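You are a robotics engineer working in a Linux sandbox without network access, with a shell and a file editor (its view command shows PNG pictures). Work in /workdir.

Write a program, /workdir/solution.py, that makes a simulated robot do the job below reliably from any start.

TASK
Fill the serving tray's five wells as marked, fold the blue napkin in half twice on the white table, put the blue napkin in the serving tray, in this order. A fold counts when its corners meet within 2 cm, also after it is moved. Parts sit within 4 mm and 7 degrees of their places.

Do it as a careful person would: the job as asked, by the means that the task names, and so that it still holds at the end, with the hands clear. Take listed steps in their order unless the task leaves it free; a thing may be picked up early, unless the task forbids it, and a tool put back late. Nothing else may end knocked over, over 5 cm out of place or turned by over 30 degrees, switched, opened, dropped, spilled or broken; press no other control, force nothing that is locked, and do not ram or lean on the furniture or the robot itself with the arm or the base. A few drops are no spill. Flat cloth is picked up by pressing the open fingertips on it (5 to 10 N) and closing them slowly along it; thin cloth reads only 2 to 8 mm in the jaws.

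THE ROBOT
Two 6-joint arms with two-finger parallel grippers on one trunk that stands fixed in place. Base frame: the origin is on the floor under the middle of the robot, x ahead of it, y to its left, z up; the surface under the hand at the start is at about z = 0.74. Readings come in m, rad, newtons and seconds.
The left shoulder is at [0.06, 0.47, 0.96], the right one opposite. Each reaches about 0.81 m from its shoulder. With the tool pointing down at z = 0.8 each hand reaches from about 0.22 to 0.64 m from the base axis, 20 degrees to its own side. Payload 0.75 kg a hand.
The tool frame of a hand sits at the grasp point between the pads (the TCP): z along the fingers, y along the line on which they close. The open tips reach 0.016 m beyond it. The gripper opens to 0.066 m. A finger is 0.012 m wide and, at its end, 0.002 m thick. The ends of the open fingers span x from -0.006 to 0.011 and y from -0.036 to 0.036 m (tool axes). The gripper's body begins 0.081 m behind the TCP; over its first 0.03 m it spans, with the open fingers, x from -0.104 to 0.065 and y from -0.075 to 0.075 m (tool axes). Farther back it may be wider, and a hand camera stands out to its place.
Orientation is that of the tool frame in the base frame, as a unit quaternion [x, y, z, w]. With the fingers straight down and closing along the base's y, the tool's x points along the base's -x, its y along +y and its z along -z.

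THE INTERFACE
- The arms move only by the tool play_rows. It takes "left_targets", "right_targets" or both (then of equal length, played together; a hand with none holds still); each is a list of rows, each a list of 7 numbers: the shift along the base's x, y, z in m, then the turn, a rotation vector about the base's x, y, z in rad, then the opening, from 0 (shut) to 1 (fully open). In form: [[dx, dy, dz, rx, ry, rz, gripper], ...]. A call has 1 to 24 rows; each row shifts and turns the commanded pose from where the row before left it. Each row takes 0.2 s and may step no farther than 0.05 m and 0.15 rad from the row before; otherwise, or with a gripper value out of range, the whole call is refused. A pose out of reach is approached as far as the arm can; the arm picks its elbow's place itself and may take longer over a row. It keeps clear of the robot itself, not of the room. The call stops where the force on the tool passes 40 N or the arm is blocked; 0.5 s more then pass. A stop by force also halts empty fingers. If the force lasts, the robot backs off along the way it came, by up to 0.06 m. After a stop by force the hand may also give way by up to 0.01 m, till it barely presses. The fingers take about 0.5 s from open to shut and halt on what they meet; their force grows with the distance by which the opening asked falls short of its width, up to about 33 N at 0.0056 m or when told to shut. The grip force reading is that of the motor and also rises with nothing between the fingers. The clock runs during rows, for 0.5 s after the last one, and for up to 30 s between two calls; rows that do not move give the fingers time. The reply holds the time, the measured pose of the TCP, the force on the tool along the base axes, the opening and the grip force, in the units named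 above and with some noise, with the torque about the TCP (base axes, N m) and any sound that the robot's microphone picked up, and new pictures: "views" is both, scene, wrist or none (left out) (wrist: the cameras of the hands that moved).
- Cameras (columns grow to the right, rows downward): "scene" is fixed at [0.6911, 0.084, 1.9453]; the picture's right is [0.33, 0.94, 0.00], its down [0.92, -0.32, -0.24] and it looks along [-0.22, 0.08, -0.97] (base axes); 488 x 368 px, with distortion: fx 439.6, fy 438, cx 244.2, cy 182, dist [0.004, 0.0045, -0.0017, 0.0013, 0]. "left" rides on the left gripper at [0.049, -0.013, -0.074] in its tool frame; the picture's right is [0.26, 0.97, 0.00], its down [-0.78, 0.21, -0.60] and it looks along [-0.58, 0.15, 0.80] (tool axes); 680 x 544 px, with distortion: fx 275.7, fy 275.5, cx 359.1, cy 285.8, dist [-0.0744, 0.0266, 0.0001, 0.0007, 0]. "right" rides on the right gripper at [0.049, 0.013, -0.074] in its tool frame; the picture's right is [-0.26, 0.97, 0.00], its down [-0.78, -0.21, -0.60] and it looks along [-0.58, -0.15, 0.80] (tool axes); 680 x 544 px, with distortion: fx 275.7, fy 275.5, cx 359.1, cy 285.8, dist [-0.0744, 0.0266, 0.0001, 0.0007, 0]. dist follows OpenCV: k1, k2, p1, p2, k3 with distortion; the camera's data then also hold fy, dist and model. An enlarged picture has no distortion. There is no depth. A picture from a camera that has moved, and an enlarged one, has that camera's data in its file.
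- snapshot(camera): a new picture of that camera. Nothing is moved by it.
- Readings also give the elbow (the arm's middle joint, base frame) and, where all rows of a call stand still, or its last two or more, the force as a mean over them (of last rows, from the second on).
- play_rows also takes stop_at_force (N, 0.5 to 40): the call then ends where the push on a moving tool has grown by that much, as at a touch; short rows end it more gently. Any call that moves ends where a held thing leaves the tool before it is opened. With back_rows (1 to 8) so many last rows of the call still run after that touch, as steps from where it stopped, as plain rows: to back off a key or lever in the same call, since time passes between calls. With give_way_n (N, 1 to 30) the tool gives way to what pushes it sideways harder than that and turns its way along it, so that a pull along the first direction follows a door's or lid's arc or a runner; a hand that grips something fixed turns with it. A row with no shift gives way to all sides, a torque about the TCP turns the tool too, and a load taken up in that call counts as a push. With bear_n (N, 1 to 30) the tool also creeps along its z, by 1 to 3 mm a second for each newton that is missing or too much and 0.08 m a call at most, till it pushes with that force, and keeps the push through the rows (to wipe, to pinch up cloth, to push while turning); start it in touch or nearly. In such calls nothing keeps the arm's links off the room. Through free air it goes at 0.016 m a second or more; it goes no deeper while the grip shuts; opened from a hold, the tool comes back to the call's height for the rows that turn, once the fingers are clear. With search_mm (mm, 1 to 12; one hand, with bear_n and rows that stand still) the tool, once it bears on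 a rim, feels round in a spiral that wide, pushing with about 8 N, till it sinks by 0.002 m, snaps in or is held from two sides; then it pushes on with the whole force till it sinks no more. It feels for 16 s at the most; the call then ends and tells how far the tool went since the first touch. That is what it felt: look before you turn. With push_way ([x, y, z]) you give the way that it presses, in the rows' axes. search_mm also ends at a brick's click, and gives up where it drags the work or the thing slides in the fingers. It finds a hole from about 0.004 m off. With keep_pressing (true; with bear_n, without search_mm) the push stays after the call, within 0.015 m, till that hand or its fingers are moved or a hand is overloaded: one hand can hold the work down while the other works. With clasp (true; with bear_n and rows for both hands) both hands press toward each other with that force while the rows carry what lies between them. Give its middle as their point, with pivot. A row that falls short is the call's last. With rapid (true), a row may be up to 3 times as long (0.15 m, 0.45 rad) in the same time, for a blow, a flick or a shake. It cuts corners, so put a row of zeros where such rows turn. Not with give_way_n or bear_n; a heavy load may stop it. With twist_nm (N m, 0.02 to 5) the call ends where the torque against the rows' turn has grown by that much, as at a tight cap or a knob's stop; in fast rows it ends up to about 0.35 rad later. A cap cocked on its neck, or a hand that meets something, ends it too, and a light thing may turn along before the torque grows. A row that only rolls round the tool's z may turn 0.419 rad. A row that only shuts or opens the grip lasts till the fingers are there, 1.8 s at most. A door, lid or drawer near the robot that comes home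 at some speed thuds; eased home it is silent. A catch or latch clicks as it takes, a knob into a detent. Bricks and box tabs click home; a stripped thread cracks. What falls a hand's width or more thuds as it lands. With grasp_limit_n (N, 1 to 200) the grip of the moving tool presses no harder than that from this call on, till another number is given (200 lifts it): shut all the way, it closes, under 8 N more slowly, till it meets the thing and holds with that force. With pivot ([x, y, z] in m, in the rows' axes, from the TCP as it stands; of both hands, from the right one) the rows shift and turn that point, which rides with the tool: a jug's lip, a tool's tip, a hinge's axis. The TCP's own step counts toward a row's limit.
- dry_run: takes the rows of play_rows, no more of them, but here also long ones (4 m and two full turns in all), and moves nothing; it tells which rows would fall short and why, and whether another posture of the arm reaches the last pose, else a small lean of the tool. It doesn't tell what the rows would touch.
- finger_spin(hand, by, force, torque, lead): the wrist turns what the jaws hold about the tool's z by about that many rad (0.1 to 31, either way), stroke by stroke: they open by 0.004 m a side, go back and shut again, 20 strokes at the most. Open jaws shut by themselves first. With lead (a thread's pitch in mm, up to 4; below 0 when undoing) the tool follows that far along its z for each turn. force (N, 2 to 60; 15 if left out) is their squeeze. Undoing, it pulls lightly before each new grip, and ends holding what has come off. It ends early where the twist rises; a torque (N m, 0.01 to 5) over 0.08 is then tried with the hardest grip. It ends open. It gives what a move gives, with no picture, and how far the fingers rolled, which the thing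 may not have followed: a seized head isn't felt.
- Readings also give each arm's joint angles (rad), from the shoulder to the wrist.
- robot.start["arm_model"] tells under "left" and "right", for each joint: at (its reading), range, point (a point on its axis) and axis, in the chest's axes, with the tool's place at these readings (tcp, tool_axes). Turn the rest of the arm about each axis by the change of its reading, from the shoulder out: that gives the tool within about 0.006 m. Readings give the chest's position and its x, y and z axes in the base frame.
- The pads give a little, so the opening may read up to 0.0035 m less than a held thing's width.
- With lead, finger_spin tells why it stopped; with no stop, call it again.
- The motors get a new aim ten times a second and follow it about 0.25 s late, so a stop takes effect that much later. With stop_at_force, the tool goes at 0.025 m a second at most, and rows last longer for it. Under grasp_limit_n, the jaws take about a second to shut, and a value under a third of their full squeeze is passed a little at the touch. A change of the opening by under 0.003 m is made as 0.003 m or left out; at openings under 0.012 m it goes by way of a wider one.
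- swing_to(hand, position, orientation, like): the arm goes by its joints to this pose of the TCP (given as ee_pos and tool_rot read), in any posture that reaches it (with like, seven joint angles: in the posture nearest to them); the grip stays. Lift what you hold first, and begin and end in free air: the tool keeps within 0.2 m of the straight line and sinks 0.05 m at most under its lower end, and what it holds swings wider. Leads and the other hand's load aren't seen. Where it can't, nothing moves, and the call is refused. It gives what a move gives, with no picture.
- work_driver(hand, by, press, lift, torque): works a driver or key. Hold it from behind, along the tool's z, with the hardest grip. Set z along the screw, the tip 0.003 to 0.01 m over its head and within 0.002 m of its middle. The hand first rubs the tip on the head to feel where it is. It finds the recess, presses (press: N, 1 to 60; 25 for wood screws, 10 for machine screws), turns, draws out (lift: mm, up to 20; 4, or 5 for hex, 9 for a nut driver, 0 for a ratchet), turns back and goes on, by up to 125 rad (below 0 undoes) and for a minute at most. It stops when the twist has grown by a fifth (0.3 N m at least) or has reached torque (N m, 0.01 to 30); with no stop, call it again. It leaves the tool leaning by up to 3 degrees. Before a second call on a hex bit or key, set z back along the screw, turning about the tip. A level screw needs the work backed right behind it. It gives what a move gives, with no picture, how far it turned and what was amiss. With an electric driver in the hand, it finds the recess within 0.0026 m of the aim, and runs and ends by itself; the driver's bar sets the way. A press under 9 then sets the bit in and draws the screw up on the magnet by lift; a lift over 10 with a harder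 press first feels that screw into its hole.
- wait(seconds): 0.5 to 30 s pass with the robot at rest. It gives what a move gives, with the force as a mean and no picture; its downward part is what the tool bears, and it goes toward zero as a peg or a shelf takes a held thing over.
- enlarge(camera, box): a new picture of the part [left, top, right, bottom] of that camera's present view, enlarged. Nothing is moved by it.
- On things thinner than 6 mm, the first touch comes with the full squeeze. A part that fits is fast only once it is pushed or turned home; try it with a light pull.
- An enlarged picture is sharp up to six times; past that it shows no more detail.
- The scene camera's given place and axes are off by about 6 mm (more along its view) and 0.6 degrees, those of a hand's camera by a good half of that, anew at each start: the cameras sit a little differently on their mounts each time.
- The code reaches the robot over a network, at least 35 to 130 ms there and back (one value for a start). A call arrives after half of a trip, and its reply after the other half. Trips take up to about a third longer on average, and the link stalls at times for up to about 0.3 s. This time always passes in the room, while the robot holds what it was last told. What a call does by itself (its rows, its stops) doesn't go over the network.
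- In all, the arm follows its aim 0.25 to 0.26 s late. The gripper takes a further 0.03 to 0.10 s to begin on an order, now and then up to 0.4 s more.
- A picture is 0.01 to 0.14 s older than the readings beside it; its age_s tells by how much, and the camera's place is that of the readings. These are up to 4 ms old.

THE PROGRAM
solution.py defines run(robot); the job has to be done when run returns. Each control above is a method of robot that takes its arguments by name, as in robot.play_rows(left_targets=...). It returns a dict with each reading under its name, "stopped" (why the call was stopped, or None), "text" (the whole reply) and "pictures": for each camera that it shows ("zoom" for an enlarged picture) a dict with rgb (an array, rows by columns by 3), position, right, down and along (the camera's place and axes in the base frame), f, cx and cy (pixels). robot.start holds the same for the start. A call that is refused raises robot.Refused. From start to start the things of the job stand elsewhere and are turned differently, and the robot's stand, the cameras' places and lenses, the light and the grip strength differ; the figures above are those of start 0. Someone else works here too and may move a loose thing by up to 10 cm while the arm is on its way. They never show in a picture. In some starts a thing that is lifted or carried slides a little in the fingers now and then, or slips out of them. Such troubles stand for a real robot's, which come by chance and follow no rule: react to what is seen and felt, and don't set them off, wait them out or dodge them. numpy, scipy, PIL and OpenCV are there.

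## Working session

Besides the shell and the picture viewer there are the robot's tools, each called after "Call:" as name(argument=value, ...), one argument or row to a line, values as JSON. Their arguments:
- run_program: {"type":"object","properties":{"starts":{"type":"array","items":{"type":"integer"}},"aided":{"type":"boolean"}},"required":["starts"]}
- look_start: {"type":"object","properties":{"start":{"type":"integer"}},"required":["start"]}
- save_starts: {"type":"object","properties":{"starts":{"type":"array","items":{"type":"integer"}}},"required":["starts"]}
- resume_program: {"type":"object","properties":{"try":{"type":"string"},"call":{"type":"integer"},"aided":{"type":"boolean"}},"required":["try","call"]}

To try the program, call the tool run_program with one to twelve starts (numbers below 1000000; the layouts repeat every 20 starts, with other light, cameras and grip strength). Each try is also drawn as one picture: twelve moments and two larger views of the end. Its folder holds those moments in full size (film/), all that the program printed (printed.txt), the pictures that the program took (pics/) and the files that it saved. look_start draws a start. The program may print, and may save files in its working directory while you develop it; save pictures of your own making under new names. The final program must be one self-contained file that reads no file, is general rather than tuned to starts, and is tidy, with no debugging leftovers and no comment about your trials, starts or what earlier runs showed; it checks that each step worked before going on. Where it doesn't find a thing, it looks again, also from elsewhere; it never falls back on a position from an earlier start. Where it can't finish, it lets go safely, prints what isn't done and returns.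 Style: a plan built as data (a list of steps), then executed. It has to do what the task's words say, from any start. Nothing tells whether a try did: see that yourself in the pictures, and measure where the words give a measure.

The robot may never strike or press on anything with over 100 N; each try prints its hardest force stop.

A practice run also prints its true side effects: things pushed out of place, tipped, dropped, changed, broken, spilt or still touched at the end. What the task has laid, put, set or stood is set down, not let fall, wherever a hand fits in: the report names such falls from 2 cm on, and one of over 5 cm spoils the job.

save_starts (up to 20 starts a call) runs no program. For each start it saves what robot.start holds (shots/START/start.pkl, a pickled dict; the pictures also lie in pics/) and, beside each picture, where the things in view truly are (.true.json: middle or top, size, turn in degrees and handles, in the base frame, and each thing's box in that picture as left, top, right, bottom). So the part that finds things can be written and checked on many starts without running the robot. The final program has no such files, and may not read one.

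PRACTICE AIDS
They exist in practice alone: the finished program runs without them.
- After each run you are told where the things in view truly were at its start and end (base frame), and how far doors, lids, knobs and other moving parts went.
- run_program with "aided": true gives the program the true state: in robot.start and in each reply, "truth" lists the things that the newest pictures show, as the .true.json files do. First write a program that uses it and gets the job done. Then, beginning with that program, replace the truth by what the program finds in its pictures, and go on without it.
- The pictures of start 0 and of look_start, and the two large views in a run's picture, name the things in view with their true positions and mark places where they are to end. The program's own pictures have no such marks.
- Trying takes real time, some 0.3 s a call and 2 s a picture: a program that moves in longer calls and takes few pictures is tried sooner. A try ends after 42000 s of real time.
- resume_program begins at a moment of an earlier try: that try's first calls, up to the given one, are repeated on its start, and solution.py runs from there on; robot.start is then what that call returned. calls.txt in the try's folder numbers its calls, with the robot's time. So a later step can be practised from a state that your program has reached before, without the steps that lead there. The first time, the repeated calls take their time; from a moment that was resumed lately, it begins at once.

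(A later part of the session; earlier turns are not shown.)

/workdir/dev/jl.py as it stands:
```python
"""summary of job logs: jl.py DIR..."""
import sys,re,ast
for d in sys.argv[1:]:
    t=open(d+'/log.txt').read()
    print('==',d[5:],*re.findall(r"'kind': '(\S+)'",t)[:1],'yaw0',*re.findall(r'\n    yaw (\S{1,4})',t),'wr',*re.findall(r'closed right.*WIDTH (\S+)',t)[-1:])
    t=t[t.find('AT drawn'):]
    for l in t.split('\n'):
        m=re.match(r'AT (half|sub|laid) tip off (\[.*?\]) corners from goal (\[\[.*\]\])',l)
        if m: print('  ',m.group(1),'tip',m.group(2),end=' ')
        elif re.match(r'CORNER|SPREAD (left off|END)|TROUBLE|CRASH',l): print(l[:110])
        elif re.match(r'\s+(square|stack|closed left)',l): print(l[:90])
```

Call:
resume_program(
  try="059_start327",
  call=104,
  aided=true,
)

```text
start 327: the program ran to its end; ended at 283 s after 47 calls; force stops 0; side effects: none; picture: runs/064_start327/film.png
truly, at the start (base frame, m): serving tray middle [0.461, 0.385, 0.756], turned 177.0 degrees; juice glass middle [0.377, 0.399, 0.786], turned 177.0 degrees; green dip pot middle [0.427, 0.492, 0.769], turned 177.0 degrees; yellow butter pot middle [0.526, 0.487, 0.767], turned 177.0 degrees; white salt shaker middle [0.557, 0.39, 0.773], turned 177.0 degrees; black pepper shaker middle [0.472, 0.394, 0.773], turned 177.0 degrees; blue napkin middle [0.481, -0.078, 0.74], its own corners [[0.306, 0.119, 0.741], [0.288, -0.244, 0.741], [0.647, -0.268, 0.741], [0.665, 0.094, 0.741]], 100% lying open; white table top [0.57, 0.13, 0.74], turned -90.0 degrees; serving tray top [0.463, 0.426, 0.746], turned 177.0 degrees
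truly, at the end (base frame, m): serving tray middle [0.461, 0.385, 0.756], turned 177.0 degrees; juice glass middle [0.567, 0.25, 0.798], turned 179.0 degrees; green dip pot middle [0.498, 0.254, 0.781], turned 139.0 degrees; yellow butter pot middle [0.434, 0.257, 0.779], turned 152.0 degrees; white salt shaker middle [0.38, 0.26, 0.785], turned 153.0 degrees; black pepper shaker middle [0.332, 0.264, 0.785], turned 153.0 degrees; blue napkin middle [0.424, 0.422, 0.749], its own corners [[0.515, 0.335, 0.747], [0.503, 0.329, 0.747], [0.504, 0.33, 0.748], [0.498, 0.329, 0.749]], 27% lying open; white table top [0.57, 0.13, 0.74], turned -90.0 degrees; serving tray top [0.463, 0.426, 0.746], turned 177.0 degrees; yellow screw cap middle [0.33, -0.493, 0.757], turned 0.0 degrees; blue screw cap middle [0.33, -0.558, 0.757], turned 0.0 degrees; red screw cap middle [0.33, -0.428, 0.757], turned 0.0 degrees; green screw cap middle [0.33, -0.623, 0.757], turned 0.0 degrees; white dripper middle [0.405, -0.501, 0.76], turned 0.0 degrees; white dripper middle [0.405, -0.549, 0.76], turned 0.0 degrees; dripper stand middle [0.405, -0.525, 0.748], turned -90.0 degrees
```

Call:
resume_program(
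  try="059_start327",
  call=104,
  aided=true,
)

```text
start 327: the program ran to its end; ended at 284 s after 47 calls; force stops 0; side effects: none; picture: runs/065_start327/film.png
truly, at the start (base frame, m): serving tray middle [0.461, 0.385, 0.756], turned 177.0 degrees; juice glass middle [0.377, 0.399, 0.786], turned 177.0 degrees; green dip pot middle [0.427, 0.492, 0.769], turned 177.0 degrees; yellow butter pot middle [0.526, 0.487, 0.767], turned 177.0 degrees; white salt shaker middle [0.557, 0.39, 0.773], turned 177.0 degrees; black pepper shaker middle [0.472, 0.394, 0.773], turned 177.0 degrees; blue napkin middle [0.481, -0.078, 0.74], its own corners [[0.306, 0.119, 0.741], [0.288, -0.244, 0.741], [0.647, -0.268, 0.741], [0.665, 0.094, 0.741]], 100% lying open; white table top [0.57, 0.13, 0.74], turned -90.0 degrees; serving tray top [0.463, 0.426, 0.746], turned 177.0 degrees
truly, at the end (base frame, m): serving tray middle [0.461, 0.385, 0.756], turned 177.0 degrees; juice glass middle [0.567, 0.25, 0.798], turned 179.0 degrees; green dip pot middle [0.498, 0.254, 0.781], turned 139.0 degrees; yellow butter pot middle [0.434, 0.257, 0.779], turned 152.0 degrees; white salt shaker middle [0.381, 0.26, 0.785], turned 155.0 degrees; black pepper shaker middle [0.332, 0.264, 0.785], turned 153.0 degrees; blue napkin middle [0.427, 0.417, 0.749], its own corners [[0.519, 0.334, 0.747], [0.505, 0.322, 0.747], [0.506, 0.318, 0.748], [0.5, 0.33, 0.749]], 27% lying open; white table top [0.57, 0.13, 0.74], turned -90.0 degrees; serving tray top [0.463, 0.426, 0.746], turned 177.0 degrees; yellow screw cap middle [0.33, -0.493, 0.757], turned 0.0 degrees; blue screw cap middle [0.33, -0.558, 0.757], turned 0.0 degrees; red screw cap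 middle [0.33, -0.428, 0.757], turned 0.0 degrees; green screw cap middle [0.33, -0.623, 0.757], turned 0.0 degrees; white dripper middle [0.405, -0.501, 0.76], turned 0.0 degrees; white dripper middle [0.405, -0.549, 0.76], turned 0.0 degrees; dripper stand middle [0.405, -0.525, 0.748], turned -90.0 degrees
```

Call:
resume_program(
  try="059_start327",
  call=104,
  aided=true,
)

```text
start 327: the program ran to its end; ended at 283 s after 47 calls; force stops 0; side effects: none; picture: runs/066_start327/film.png
truly, at the start (base frame, m): serving tray middle [0.461, 0.385, 0.756], turned 177.0 degrees; juice glass middle [0.377, 0.399, 0.786], turned 177.0 degrees; green dip pot middle [0.427, 0.492, 0.769], turned 177.0 degrees; yellow butter pot middle [0.526, 0.487, 0.767], turned 177.0 degrees; white salt shaker middle [0.557, 0.39, 0.773], turned 177.0 degrees; black pepper shaker middle [0.472, 0.394, 0.773], turned 177.0 degrees; blue napkin middle [0.481, -0.078, 0.74], its own corners [[0.306, 0.119, 0.741], [0.288, -0.244, 0.741], [0.647, -0.268, 0.741], [0.665, 0.094, 0.741]], 100% lying open; white table top [0.57, 0.13, 0.74], turned -90.0 degrees; serving tray top [0.463, 0.426, 0.746], turned 177.0 degrees
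truly, at the end (base frame, m): serving tray middle [0.461, 0.385, 0.756], turned 177.0 degrees; juice glass middle [0.567, 0.25, 0.798], turned 179.0 degrees; green dip pot middle [0.498, 0.254, 0.781], turned 139.0 degrees; yellow butter pot middle [0.434, 0.257, 0.779], turned 152.0 degrees; white salt shaker middle [0.381, 0.26, 0.785], turned 159.0 degrees; black pepper shaker middle [0.332, 0.264, 0.785], turned 153.0 degrees; blue napkin middle [0.421, 0.419, 0.749], its own corners [[0.51, 0.333, 0.747], [0.493, 0.319, 0.747], [0.494, 0.318, 0.748], [0.487, 0.324, 0.749]], 27% lying open; white table top [0.57, 0.13, 0.74], turned -90.0 degrees; serving tray top [0.463, 0.426, 0.746], turned 177.0 degrees; yellow screw cap middle [0.33, -0.493, 0.757], turned 0.0 degrees; blue screw cap middle [0.33, -0.558, 0.757], turned 0.0 degrees; red screw cap middle [0.33, -0.428, 0.757], turned 0.0 degrees; green screw cap middle [0.33, -0.623, 0.757], turned 0.0 degrees; white dripper middle [0.405, -0.501, 0.76], turned 0.0 degrees; white dripper middle [0.405, -0.549, 0.76], turned 0.0 degrees; dripper stand middle [0.405, -0.525, 0.748], turned -90.0 degrees
```

```bash
cd /workdir; python3 dev/jl.py runs/06[4-6]*; for d in runs/06[4-6]*; do grep "SPREAD towing" $d/log.txt | tail -1; grep NAPKIN $d/log.txt | tail -1;  done
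```

```text
== 064_start327 U yaw0 5.72 wr 2.3
   half tip [-48, 92, 64] CORNER seen [-2, 1] true [-2, 2] turn 0
   sub tip [-47, 67, 42] CORNER seen [-1, 1] true [-1, 2] turn 1
   laid tip [-47, 34, 13] CORNER seen [-2, 5] true [-1, 7] turn 4
SPREAD left off 15 [[7, -11, 1], [0, 2, 1], [0, -2, 1], [-3, -13, 1]] at [559, -64] top 0.762 0.26
    square [188, 183]
    square [188, 183]
    stack [458, -2] [188, 183] 10.520793095569932
    closed left [3.1 0.7 3.2] [-0.2 -0.4 -0.4] WIDTH 9.5
== 065_start327 W yaw0 4.22 wr 2.7
   half tip [-45, 94, 63] CORNER seen [-1, 1] true [-1, 3] turn 0
   sub tip [-48, 72, 37] CORNER seen [0, 1] true [0, 3] turn 3
   laid tip [-47, 35, 12] CORNER seen [2, 0] true [2, 4] turn 6
SPREAD left off 11 [[3, -1, 2], [0, 2, 1], [0, -2, 1], [-7, -5, 2]] at [561, -70] top 0.766 0.27
    square [188, 185]
    square [188, 186]
    stack [460, -1] [188, 186] 11.645971138681151
    closed left [3.1 0.5 3.3] [-0.4 -0.4 -0.4] WIDTH 11.0
== 066_start327 X yaw0 4.55 wr 1.9
   half tip [-47, 96, 60] CORNER seen [-1, 1] true [-2, 2] turn 0
   sub tip [-48, 70, 38] CORNER seen [0, 0] true [1, 3] turn 2
   laid tip [-48, 34, 13] CORNER seen [0, -1] true [1, 2] turn 4
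SPREAD left off 12 [[4, -2, 2], [0, 2, 1], [0, -2, 1], [-8, -5, 2]] at [559, -69] top 0.768 0.27
    square [188, 187]
    square [188, 187]
    stack [460, 1] [188, 187] 10.539179964815606
    closed left [3.3 0.8 3.5] [-0.3 -0.1 -0.4] WIDTH 8.7
SPREAD towing 18 [[12, 6, 7], [-1, -1, 7], [1, 1, 8], [-6, 0, 9]] at [512, 335] top 0.794 0.25
    NAPKIN opened [[515, 335, 747], [503, 329, 747], [504, 330, 748], [498, 329, 749]] 0.769 0.27 d03 d12 d01 d23 d02 d13 18 2 13 6 12 5
SPREAD towing 22 [[14, 15, 7], [-1, 2, 7], [1, -2, 8], [-6, 10, 9]] at [514, 326] top 0.776 0.27
    NAPKIN opened [[519, 334, 747], [505, 322, 747], [506, 318, 748], [500, 330, 749]] 0.769 0.27 d03 d12 d01 d23 d02 d13 20 4 18 13 21 10
SPREAD towing 24 [[16, 14, 7], [-1, 1, 7], [1, -1, 8], [-7, 6, 9]] at [502, 324] top 0.774 0.27
    NAPKIN opened [[510, 333, 747], [493, 319, 747], [494, 318, 748], [487, 324, 749]] 0.77 0.28 d03 d12 d01 d23 d02 d13 25 2 22 9 22 8
```

```bash
cd /workdir && ls && ls dev src && wc -l src/* && cat dev/V.json && cat src/f_fold.py
```

```text
__pycache__
dev
pics
runs
shots
solution.py
src
start0
dev:
V.json
base.py
build.sh
calls.py
ck.py
clean.py
col.py
e.py
e1.py
e10.py
e11.py
e12.py
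e13.py
e14.py
e15.py
e16.py
e17.py
e18.py
e18m.py
e19.py
e2.py
e20.py
e21.py
e22.py
e23.py
e24.py
e25.py
e26.py
e27.py
e28.py
e3.py
e3a.py
e3b.py
e4.py
e5.py
e6.py
e7.py
e8.py
e9.py
ear.py
ear2.py
errm.py
fake.py
fing.pkl
fing.py
fing2.py
fric.py
jl.py
job.py
jobs
jq.py
lag.pkl
lag.py
lag2.py
layouts.txt
lib0.py
m_left0.png
m_left1.png
m_right0.png
m_right1.png
m_scene0.png
m_scene1.png
mont.py
nip.py
o0.png
o5.png
o9.png
offl.py
old_b_arm.py
old_cloth_see.py
optb.py
paths.py
pic.py
pic2.py
play.pkl
rec.py
recpic.py
replay.py
sag.npy
scoop.py
sol_033.py
solution_048.py
sq.py
src_032
src_033
src_036
src_037
src_038
src_043
src_047
src_048pre
src_052
src_054
src_057
src_059
stiff.npy
sum.py
synth.py
t.png
t1.py
t10.py
t100.py
t101.py
t11.py
t12.py
t13.py
t14.py
t15.py
t16.py
t17.py
t18.py
t19.py
t2.py
t20.py
t21.py
t22.py
t23.py
t24.py
t25.py
t26.py
t27.py
t28.py
t29.py
t3.py
t30.py
t31.py
t32.py
t33.py
t34.py
t35.py
t36.py
t37.py
t38.py
t39.py
t4.py
t40.py
t41.py
t42.py
t43.py
t44.py
t45.py
t46.py
t47.py
t48.py
t49.py
t5.py
t50.py
t51.py
t52.py
t53.py
t54.py
t55.py
t56.pkl
t56.py
t57.py
t58.pkl
t58.py
t58b.py
t58c.py
t59.py
t6.py
t60.py
t61.py
t62.py
t63.py
t64.py
t65.py
t66.py
t67.py
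t68.pkl
t68.py
t69.py
t7.py
t70.py
t71.py
t72.pkl
t72.py
t73.py
t73_0.pkl
t73_1.pkl
t74.pkl
t74.py
t75.py
t8.py
t80.py
t81.py
t82.py
t83.py
t84.py
t85.py
t86.py
t87.py
t88.py
t89.py
t9.py
t90.py
t91.py
t92.py
t93.py
t94.py
t95.py
t96.py
t97.py
t98.npy
t98.py
t99.py
t_a.png
t_b.png
tile.py
traym.py
trays.pkl
util.py
zooms.pkl

src:
a_geom.py
b_arm.py
c_cloth_see.py
d_tray_see.py
e_fill.py
f_fold.py
g_carry.py
z_dev.py
   252 src/a_geom.py
   431 src/b_arm.py
   168 src/c_cloth_see.py
   348 src/d_tray_see.py
   535 src/e_fill.py
   416 src/f_fold.py
   127 src/g_carry.py
   111 src/z_dev.py
  2388 total
{"nips": [[0.032,0.0],[0.033,0.0],[0.037,0.0],[0.042,0.0]]}


# ---------------------------------------------------------------- taking hold of cloth

# A pinch: the tool's pose and opening as the fingertips meet the table, and its pose at each width while they shut.
Pinch = namedtuple("Pinch", "tool opening at")


def astride(arm, point, yaw, opening, spare=0.012):
    """A pinch in which both fingers gather the cloth toward the point between them."""
    tool = tip_at(point, pointing_down(yaw))
    tool = arm.leaning(tool, tool[:3, 1], spare)
    return Pinch(tool, opening, lambda width: tool)


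def nip(anchor, outward, opening, axes, tilt, lag):
    """A pinch in which one finger stays on the cloth at the anchor and the other one sweeps the border up against it.

    The hand tilts, so that the sweeping finger keeps to the bare table.
    """
    tilted = turn(np.cross(UP, outward) * tilt)

    def at(width):
        sweeper = on_table(anchor) + outward * (width - lag * min(1, (opening - width) / 0.018)) + UP * 0.006 * abs(axes[2, 0])
        return tip_at(sweeper - tilted @ outward * width / 2, tilted @ axes[:3, :3])

    return Pinch(at(opening), opening, at)


def backed_off(arm, tool):
    return arm.leaning(raised(tool @ pose(-0.05 * UP), 0.045), tool[:3, 1], 0.006)


def lift_off(body, arms):
    body.move({arm: [raised(arm.tool, 0.025), backed_off(arm, arm.tool)] for arm in arms}, step=0.025)


def press(body, edges, pinches, force, hover, tries=1, **options):
    """Presses the open fingertips on the cloth; False if the hand cameras do not find its edges where they were.

    With more than one try, a hand that lands off its place or with one finger higher is set down anew.
    """
    body.travel({arm: [cruising(arm, arm.tool), backed_off(arm, each.tool)] for arm, each in pinches.items()},
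                {arm: each.opening for arm, each in pinches.items()}, views="wrist")
    goals = {}
    for arm, each in pinches.items():
        if arm.take_bearings(body.hand_view(arm), lambda eye: edges, 0.002 * (hover > 0.02)) is None:
            return False
        out = level(arm.bearing(each.tool[:3, 3]))
        give = np.r_[-(0.0004 + 0.00045 * force) * out, 0.009 * np.cross(UP, out)]
        goals[arm] = raised(nudged(each.tool, give, apply(each.tool, TIP)), hover)
    for left_over in range(tries)[::-1]:
        body.travel(goals)
        body.play({arm: [arm.reading_for(goal)] * (6 + int(hover / 0.003)) for arm, goal in goals.items()},
                  bear_n=force, push_way=DOWN, views="wrist", **options)
        for arm, goal in list(goals.items()):
            tool = pinches[arm].tool
            error = np.r_[(apply(arm.tool, TIP) - apply(tool, TIP)) * [1, 1, 0], gap(tool, arm.tool)[3:]]
            note("pressed", arm.name, 1e3 * (apply(arm.tool, TIP) - apply(tool, TIP)), np.degrees(error[3:]))
            goals[arm] = nudged(goal, -0.8 * error, apply(goal, TIP))
            if abs(error[:3] @ tool[:3, 1]) < 0.002 and abs(error[3:] @ np.cross(UP, tool[:3, 1])) < 0.0095:
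                del goals[arm]
        if not goals or not left_over:
            return True
        lift_off(body, goals)


def drag(body, edges, holds, shift, force):
    """Presses the open fingertips on the cloth and draws it along by the shift, or till it is taut."""
    if press(body, edges, holds, force, 0.012):
        body.play({arm: straight(arm.aim, pose(arm.aim[:3, 3] + shift, arm.aim), 0.006) for arm in holds}, bear_n=force, push_way=DOWN)
        for arm, each in holds.items(): note("dragged", arm.name, 1e3 * (apply(arm.tool, TIP) - apply(each.tool, TIP)))
        lift_off(body, holds)


def pinch(body, edges, pinches, force, hover, tries=1, is_sound=lambda: True):
    """Shuts the pressed fingertips along the cloth; False, with the cloth let go again, if the hold is empty or not sound."""
    def sweep(shares):
        widths = {arm: np.r_[np.linspace(each.opening, 0.013, 11), np.zeros(4)][shares] for arm, each in pinches.items()}
        ways = {arm: [nudged(arm.aim, gap(each.at(arm.opening), each.at(width))) for width in widths[arm]] for arm, each in pinches.items()}
        body.play(ways, widths, bear_n=force, push_way=DOWN, views="wrist")

    if not press(body, edges, pinches, force, hover, tries):
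        return False
    sweep(np.arange(1, 15))
    for arm, each in pinches.items(): note("closed", arm.name, 1e3 * (apply(arm.tool, TIP) - apply(each.at(0), TIP)), np.degrees(gap(each.at(0), arm.tool)[3:]), "WIDTH", round(1e3 * arm.width, 1))
    nap("closed")
    missed = [arm for arm in pinches if arm.width < THINNEST_HOLD]
    if missed:
        lift_off(body, missed)
    elif is_sound():
        return True
    pinches = {arm: each for arm, each in pinches.items() if arm not in missed}
    if pinches:
        sweep(np.arange(10, -1, -1)); nap("undone")
        lift_off(body, pinches)
    return False


def check_hold(arms):
    if min(arm.width for arm in arms) < THINNEST_HOLD:
        raise Trouble("the napkin has slipped out of the fingers")


def let_go(body, arm, outward, opening, way_off=((0, 0.03), (0, 0.08))):
    """Opens the hand so that the finger on the cloth's side stays and the held tail can fall outward.

    Then the hand leaves by these steps outward and up.
    """
    apart = arm.tool[:3, 1] * np.sign(arm.tool[:3, 1] @ outward)
    widths = np.linspace(0.014, opening, 4)
    tools = [pose(arm.tool[:3, 3] + apart * width / 2, arm.tool) for width in widths]
    body.play({arm: [arm.reading_for(tool) for tool in tools]}, {arm: widths}, views="wrist")
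    nap("opened")
    body.move({arm: [arm.leaning(pose(out * outward + height * UP) @ tools[-1], spare=0.004) for out, height in way_off]}, step=0.015, views="wrist")


# ---------------------------------------------------------------- the first fold

CREASE_X, HANGING = 0.364, 0.1575
SCOOP_WAYS = np.radians([-42, -50, -86])
SCOOP_LEAN, SCOOP_OPENING, SCOOP_HEIGHT, HOLD_LEAN = np.radians(57), 0.055, 0.005, np.radians(47)


def scooping(tip, way, lean, opening):
    """The tool with one finger under the other and the lower one's tip at this point, leant along the heading way."""
    tilt = turn(np.cross(level(way), UP) * lean)
    return tip_at(tip + tilt @ level(way) * opening / 2, tilt @ pointing_down(way - np.pi / 2))


def lower_tip(arm):
    return apply(arm.tool, TIP - Y * arm.width / 2)


def draw_clear(body, tray, cloth):
    """Draws the open napkin to the right if it lies too near the tray for the left hand; True if it lay clear."""
    arm, (frame, _) = body.right, cloth.box()
    side = cloth.border(frame[:3, 3], frame[:3, 1])
    hand = apply(astride(body.left, side - 0.024 * frame[:3, 1], heading(-frame[:3, 1]), 0.05).tool, hand_points(0.05))
    for way in np.arange(0, 0.12, 0.01):
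        if min(tray.clearance(points - way * Y) for points in (hand, cloth.outline)) > 0.018 + 0.015 * (way > 0):
            break
    note("draw clear", way)
    hold = astride(arm, cloth.border(frame[:3, 3], -frame[:3, 1]) + 0.035 * frame[:3, 1], heading(frame[:3, 1]), 0.062)
    if way:
        drag(body, cloth.edges, {arm: hold}, -(way + 0.008) * Y, 4)
    return not way


def gathered_evenly(body, frame):
    """False if a side of the pinched napkin is too short: what has slid in under the fingers would shorten one layer."""
    with suppress(Trouble):
        cloth, ways = see_napkin(body, 0.0015), np.outer([-1, 1], frame[:3, 0])
        for side in (0.155, -0.155):
            ends = np.array([cloth.border(apply(frame, side * Y), way, 0.01) for way in ways]); say("GATHERED", ints(np.linalg.norm(ends[1] - ends[0])), cloth.lightness_at(ends + 0.008 * ways))
            if cloth.lightness_at(ends + 0.008 * ways).min() > 0.6 and np.linalg.norm(ends[1] - ends[0]) < 0.317:
                return False
    if V.pop("redo", 0): return False  #D
    return True


def smooth(body, cloth):
    """Draws one half of the open napkin away from the other, so that a ridge between them flattens out."""
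    frame, _ = cloth.box()
    way = frame[:3, 0] * np.sign(0.46 - frame[0, 3])
    points = {arm: apply(frame, -0.145 * arm.hand * Y) + 0.08 * way for arm in body.arms.values()}
    holds = {arm: astride(arm, point, arm.bearing(point), 0.05, 0.06) for arm, point in points.items()}
    drag(body, cloth.edges, holds, 0.055 * way, 4); nap("smoothed")


def take_sides(body, tray, weave):
    """Pinches the open napkin at the middles of its left and right side; returns the two pinches."""
    rumpled = False
    for attempt in range(12):
        park(body, body.arms.values(), attempt % 2)
        try:
            cloth = see_napkin(body, 0.0015)
            if rumpled:
                rumpled = False
                smooth(body, cloth)
                continue
            if attempt < 3 and not draw_clear(body, tray, cloth):
                continue
            weave.learn(cloth); map_truth(weave)
        except Trouble as t:
            note("take_sides", t)
            continue
        points = {body.left: weave.at(0, HALF_SIDE - 0.023), body.right: weave.at(0, 0.018 - HALF_SIDE)}
        line = points[body.left] - points[body.right]
        pinches = {arm: astride(arm, point, heading(line * arm.hand), 0.047) for arm, point in points.items()}
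        if pinch(body, cloth.edges, pinches, 4, 0.01, 4, lambda: attempt > 5 or gathered_evenly(body, weave.frame)):
            return pinches
        rumpled = True
    raise Trouble("the open napkin is not found or not caught")


def crease_end(arm, tray):
    """How far to the left the folded napkin can be held, with room for the hand to lie low along its end."""
    def hand(ahead, way, lean=SCOOP_LEAN, opening=SCOOP_OPENING):
        tool = scooping(np.array([CREASE_X + ahead, 0.17 * ahead, TABLE_Z + 0.004]), way, lean, opening)
        return apply(tool, np.r_[hand_points(opening), arm.wrist + grid(*[[-0.04, 0, 0.04]] * 3)])

    points = np.concatenate([hand(0, SCOOP_WAYS[0]), hand(0.04, SCOOP_WAYS[1]), hand(0.085, SCOOP_WAYS[1]),
                             *[hand(0.13, way) for way in np.linspace(*SCOOP_WAYS[1:], 4)], hand(0.13, SCOOP_WAYS[2], HOLD_LEAN, 0)])
    return next((y for y in np.arange(0.045, -0.04, -0.005) if tray.clearance(points + y * Y) > 0.016), -0.04)


def fold_once(body, tray, weave):
    """Hangs the napkin by the middles of its sides and lays it down doubled, with the crease toward the robot.

    The left hand turns its wrist over on the way, and stays with its lower finger under the crease's end.
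    """
    left, right = body.left, body.right
    spots = {arm: each.tool for arm, each in take_sides(body, tray, weave).items()}
    origin = flat(apply(spots[left], TIP), heading(apply(spots[left], TIP) - apply(spots[right], TIP)) - np.pi / 2)
    left_y = crease_end(left, tray); note("left_y", left_y)

    def hands(frame):
        return {arm: arm.leaning(frame @ inverse(origin) @ spot, spare=0.012) for arm, spot in spots.items()}

    def above(ahead, height, roll=0.0):
        return pose([CREASE_X + ahead, left_y, TABLE_Z + height] + left.shift * [1, 1, 0], turn(-Y * roll))

    body.travel({arm: raised(arm.tool, 0.04) for arm in spots}, step=0.02)
    run = 1.18 * HANGING + 0.03
    top, start = pose(origin[:3, 3] - 0.02 * X + UP * (HANGING + 0.024), origin), above(run, HANGING + 0.024, 0.13)
    poses = [hands(frame) for frame in [between(origin, top, 0.5), top] + [between(top, start, k / 4) for k in range(1, 5)]]
    body.move({arm: [each[arm] for each in poses] for arm in spots}, step=0.025, rest=2, views="wrist")
    nap("hanging")
    check_hold(spots)
    frames = [start]
    for frame in (above(run / 2 + 0.015, HANGING / 2 + 0.02, 0.2), above(0.03, 0.018, 0.26), above(0, 0.009, 0.26)):
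        frames += straight(frames[-1], frame, 0.018)
    poses = [hands(frame) for frame in frames]
    tips = np.array([apply(each[left], TIP) for each in poses])
    last = left.reading_for(scooping(tips[-1], SCOOP_WAYS[0], np.radians(44), 0), -1)
    tips += np.linspace(apply(left.aim, TIP) - tips[0], apply(last, TIP) - tips[-1], len(tips))
    wrist = left.angles_for(last, -1)[3:]
    way = left.wrist_way(left.angles_for(left.aim), [wrist[0], 0.2, wrist[2]], [tips[0]] * 10)
    body.play({left: way + way[-1:]})
    over = left.wrist_way(left.angles_for(way[-1], 1), [wrist[0], -0.2, wrist[2]], [tips[0]] * 2)[-1]
    body.swing(left, over, -1)
    way = left.wrist_way(left.angles_for(over, -1), wrist, tips[1:])
    body.play({left: way + way[-1:], right: [right.reading_for(each[right]) for each in poses[1:]]}, views="wrist")
    nap("laid")
    check_hold(spots)
    if left.angles[4] > 0:
        raise Trouble("the left wrist did not stay turned over")
    body.move({right: raised(right.tool, 0.003)}, {right: 0.02}, rest=1)
    away = [hands(above(*place))[right] for place in ((-0.022, 0.02, 0.13), (-0.03, 0.05), (-0.02, 0.1))]
    body.move({right: away}, step=0.025)
    strip = see_strip(body, weave)
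    spread("fold1", weave.frame)
    sides = apply(inverse(weave.frame), [strip.border(weave.at(0.06, y), way * weave.frame[:3, 0]) for y in (-0.14, 0.1) for way in (-1, 1)])
    note("sides", ints(sides[:, 0]))
    if np.ptp(sides[:, 0]) > HALF_SIDE + 0.035:
        raise Trouble("the corners of the first fold do not meet")


def see_strip(body, weave):
    """Looks at the napkin folded once, with the right hand out of the way, and finds the frame of its upper layer."""
    for place in (0, 1):
        park(body, [body.right], place)
        try:
            strip = see_napkin(body, 0.0035)
            frame, sides = strip.box()
            weave.follow(strip, frame @ pose([sides[0] / 2 - HALF_SIDE - 0.004, 0, 0]), lambda threads: threads[:, 0] > 0.05)
            return strip
        except Trouble:
            if place:
                raise


def flat_edges(strip, weave, left_end):
    """The edges of the upper layer's squares where it lies flat, up to this far to the left."""
    local = apply(inverse(weave.frame), strip.edges.points)
    return strip.edges[(local[:, 0] > 0.04) & (local[:, 1] < left_end)]


# ---------------------------------------------------------------- the second fold

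OPEN_TAIL = 0.036
NIP_DEPTHS, NIP_WAY, NIP_LEAN = (0.027, 0.032, 0.029, 0.036, 0.032, 0.04), np.radians(32), np.radians(44)

# Places on the way down as the end is laid over: how far short of its goal and how high the left hand is, then how far
# ahead of it and above it the right hand is. The right hand leaves some slack, or the lower layer would turn.
LAY_OVER = ((0.145, 0.156, -0.011, -0.008), (0.052, 0.07, 0.0, -0.003))
LAY_DOWN = ((0.002, 0.022, -0.002, 0.0), (-0.002, 0.014, -0.003, 0.0))
WAY_OFF_CORNER = ((0.008, 0.008), (0.017, 0.018), (0.028, 0.03), (0.04, 0.05), (0.045, 0.08))


def take_open_corner(body, tray, weave):
    """Slides the left hand's lower finger along under the strip's end and shuts on both layers near the open corner.

    The right hand holds the strip down meanwhile.
    """
    arm, opening = body.left, SCOOP_OPENING
    for attempt in range(3):
        strip = see_strip(body, weave)
        pin = astride(body.right, weave.at(0.1, -0.03), heading(weave.frame[:3, 1]), 0.06)
        if press(body, flat_edges(strip, weave, 0.13), {body.right: pin}, 3, 0.012, keep_pressing=True):
            break
    frame = weave.frame
    first, (plough, last) = SCOOP_WAYS[0], SCOOP_WAYS[1:] + heading(frame[:3, 0])
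    start = lower_tip(arm)
    low = on_table(start) + UP * SCOOP_HEIGHT + 0.006 * level(first)
    goal = weave.at(HALF_SIDE - 0.042, HALF_SIDE - 0.023) + UP * SCOOP_HEIGHT
    state("pinned", arm, low, frame)
    shares = np.linspace(0.2, 1, 5)
    tools = [scooping(start + (low - start) * share, first, np.radians(44 + 13 * share ** 2), opening * share) for share in shares]
    body.play({arm: [arm.reading_for(tool) for tool in tools + tools[-1:]]}, {arm: [0.0, *np.maximum(opening * shares, 0.013)]}, views="wrist")
    state("open", arm, low, frame)
    arm.correct()
    turned = low + 0.3 * (goal - low) + 0.35 * frame[:3, 1] * ((goal - low) @ frame[:3, 1])
    tools = [scooping(low + share * (turned - low), first + share * (plough - first), SCOOP_LEAN, opening) for share in shares]
    body.glide(arm, tools + [scooping(tip, plough, SCOOP_LEAN, opening) for tip in ((turned + goal) / 2, goal)], 0.008, views="wrist")
    state("slid", arm, goal, frame)
    body.glide(arm, [scooping(goal, way, SCOOP_LEAN, opening) for way in np.linspace(plough, last, 8)[1:]], 0.01, views="wrist")
    state("round", arm, goal, frame)
    widths, shares = [*np.linspace(opening, 0.013, 5)[1:], 0.0, 0.0, 0.0], [0.3, 0.55, 0.8, 1, 1, 1, 1]
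    tools = [scooping(goal + UP * share * (0.011 - SCOOP_HEIGHT), last, SCOOP_LEAN + share * (HOLD_LEAN - SCOOP_LEAN), width)
             for share, width in zip(shares, widths)]
    body.play({arm: [arm.reading_for(tool) for tool in tools]}, {arm: widths}, views="wrist")
    state("shut", arm, goal, frame)
    lift_off(body, [body.right])
    check_hold([arm])


def take_closed_corner(body, weave):
    """Nips the crease's left end with the right hand; returns where the nipped place lay, and how far from the end."""
    arm = body.right
    for depth in NIP_DEPTHS:
        strip = see_strip(body, weave)
        across, along = weave.frame[:3, 0], weave.frame[:3, 1]
        anchor = strip.border(weave.at(0, HALF_SIDE - 0.045), -across) + 0.025 * across + (0.045 - depth) * along
        state("seen", body.left, weave.at(HALF_SIDE, HALF_SIDE), weave.frame)
        outward = level(heading(along) + NIP_WAY)
        hold = nip(anchor, outward, depth + 0.023, pointing_down(heading(outward) - np.pi / 2, NIP_LEAN), 0.035, 0.0035)
        if pinch(body, flat_edges(strip, weave, 0.12), {arm: hold}, 3, 0.016):
            hands(body)
            body.move({arm: tip_at(anchor + 0.004 * across + 0.04 * UP, hold.tool)}, step=0.015, rest=1, views="wrist")
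            note("test lift", round(1e3 * arm.width, 1))
            if arm.width > THINNEST_HOLD + 0.0003:
                return anchor, depth
            body.move({arm: tip_at(anchor + 0.01 * UP, hold.tool)}, step=0.015)
            let_go(body, arm, outward, 0.04)
    raise Trouble("the napkin's closed corner is not caught")


def follow_end(body, weave):
    """Shifts the weave's frame to where the strip's right end has slid, if that end is in sight."""
    point, along = weave.at(0.16, -HALF_SIDE), weave.frame[:3, 1]
    area = point[:2] - [0.22, 0.14], point[:2] + [0.06, 0.14]
    view = body.scene_view(grid(*np.transpose(area), [TABLE_Z]))
    with suppress(Trouble):
        slid = Cloth(view, TABLE_Z + 0.002, area).border(point, -along, 0.008) - point; note("end slid", ints(slid @ along))
        if np.linalg.norm(slid) < 0.025:
            weave.frame = pose(slid + 0.002 * along) @ weave.frame


def fold_again(body, tray, weave):
    """Lifts the strip's left end by both corners, draws the strip along, and lays that end over on the other one."""
    left, right = body.left, body.right
    see_strip(body, weave)
    held = (weave.at(HALF_SIDE, HALF_SIDE) - apply(left.tool, TIP)) @ weave.frame[:3, :3]; note("held", ints(held))
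    anchor, depth = take_closed_corner(body, weave)
    tips = {right: anchor, left: on_table(apply(left.tool, TIP))}
    across = weave.frame[:3, 0]
    origin = flat(tips[left], heading(across))
    holds = {arm: inverse(origin) @ tip_at(tip + (arm is right) * 0.002 * across, arm.tool) for arm, tip in tips.items()}

    def carry(frames, step, leads=((0, 0),) * 3, **options):
        """Takes both holds through the frames, the right one ahead and higher by the leads."""
        body.travel({arm: [arm.leaning(frame @ pose(np.r_[0, -lead, rise] * (arm is right)) @ hold, spare=0.004)
                           for frame, (lead, rise) in zip(frames, leads)] for arm, hold in holds.items()}, step=step, **options)
        hands(body)
        check_hold(holds)

    def laid(back, height):
        return flat(weave.at(HALF_SIDE, -HALF_SIDE), heading(weave.frame[:3, 0])) @ pose([-held[0] - 0.001, OPEN_TAIL + back, height])

    carry([origin @ pose([0, 0, 0.05])], 0.02, views="wrist")
    top = pose([origin[0, 3], 0.14 + left.shift[1], TABLE_Z + 0.19])
    carry([origin @ pose([0, 0.01, 0.11]), top], 0.025, [(0, -0.008)] * 2, views="wrist")
    drawn = see_napkin(body, 0.0035)
    end = drawn.outline[drawn.outline[:, 1] < drawn.outline[:, 1].min() + 0.06]
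    guess = flat([end[:, 0].max() - HALF_SIDE - 0.003, end[:, 1].min() + HALF_SIDE + 0.005], 0.0)
    weave.follow(drawn, guess, lambda threads: (threads[:, 0] > 0.05) & (threads[:, 1] < -0.06))
    state("drawn", left, weave.at(HALF_SIDE, -HALF_SIDE), weave.frame); note("yaw", np.degrees(heading(weave.frame[:3, 0])), np.degrees(heading(across)))
    holds[right][:2, 3] += [-0.005, depth - OPEN_TAIL - apply(inverse(origin), anchor)[1]]
    carry([laid(*place[:2]) for place in LAY_OVER], 0.02, [place[2:] for place in LAY_OVER], views="both")
    state("half", left, weave.at(HALF_SIDE, -HALF_SIDE), weave.frame)
    follow_end(body, weave)
    carry([laid(*place[:2]) for place in LAY_DOWN], 0.012, [place[2:] for place in LAY_DOWN], views="both")
    state("laid", left, weave.at(HALF_SIDE, -HALF_SIDE), weave.frame)
    let_go(body, right, -weave.frame[:3, 1], 0.044)
    park(body, [right])
    let_go(body, left, -weave.frame[:3, 1], 0.046, WAY_OFF_CORNER)
    spread("left off", weave.frame)
    body.move({left: left.leaning(top @ holds[left], spare=0.004)})
    body.swing(left, left.reading_for(pose([0.36, 0.25, 1.0], pointing_down(-1.6)), 1), 1)
    see_square(body, 0.0)


def see_square(body, floor):
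    """Looks at the napkin with the hands out of the way, and makes sure that it lies folded to a quarter."""
    for place in (0, 1):
        park(body, body.arms.values(), place)
        try:
            square = see_napkin(body, floor + 0.007); note("square", ints(square.box()[1]))
            if abs(square.box()[1] - HALF_SIDE).max() > 0.038:
                raise Trouble("the napkin does not lie folded with its corners together")
            return square
        except Trouble:
            if place:
                raise
```

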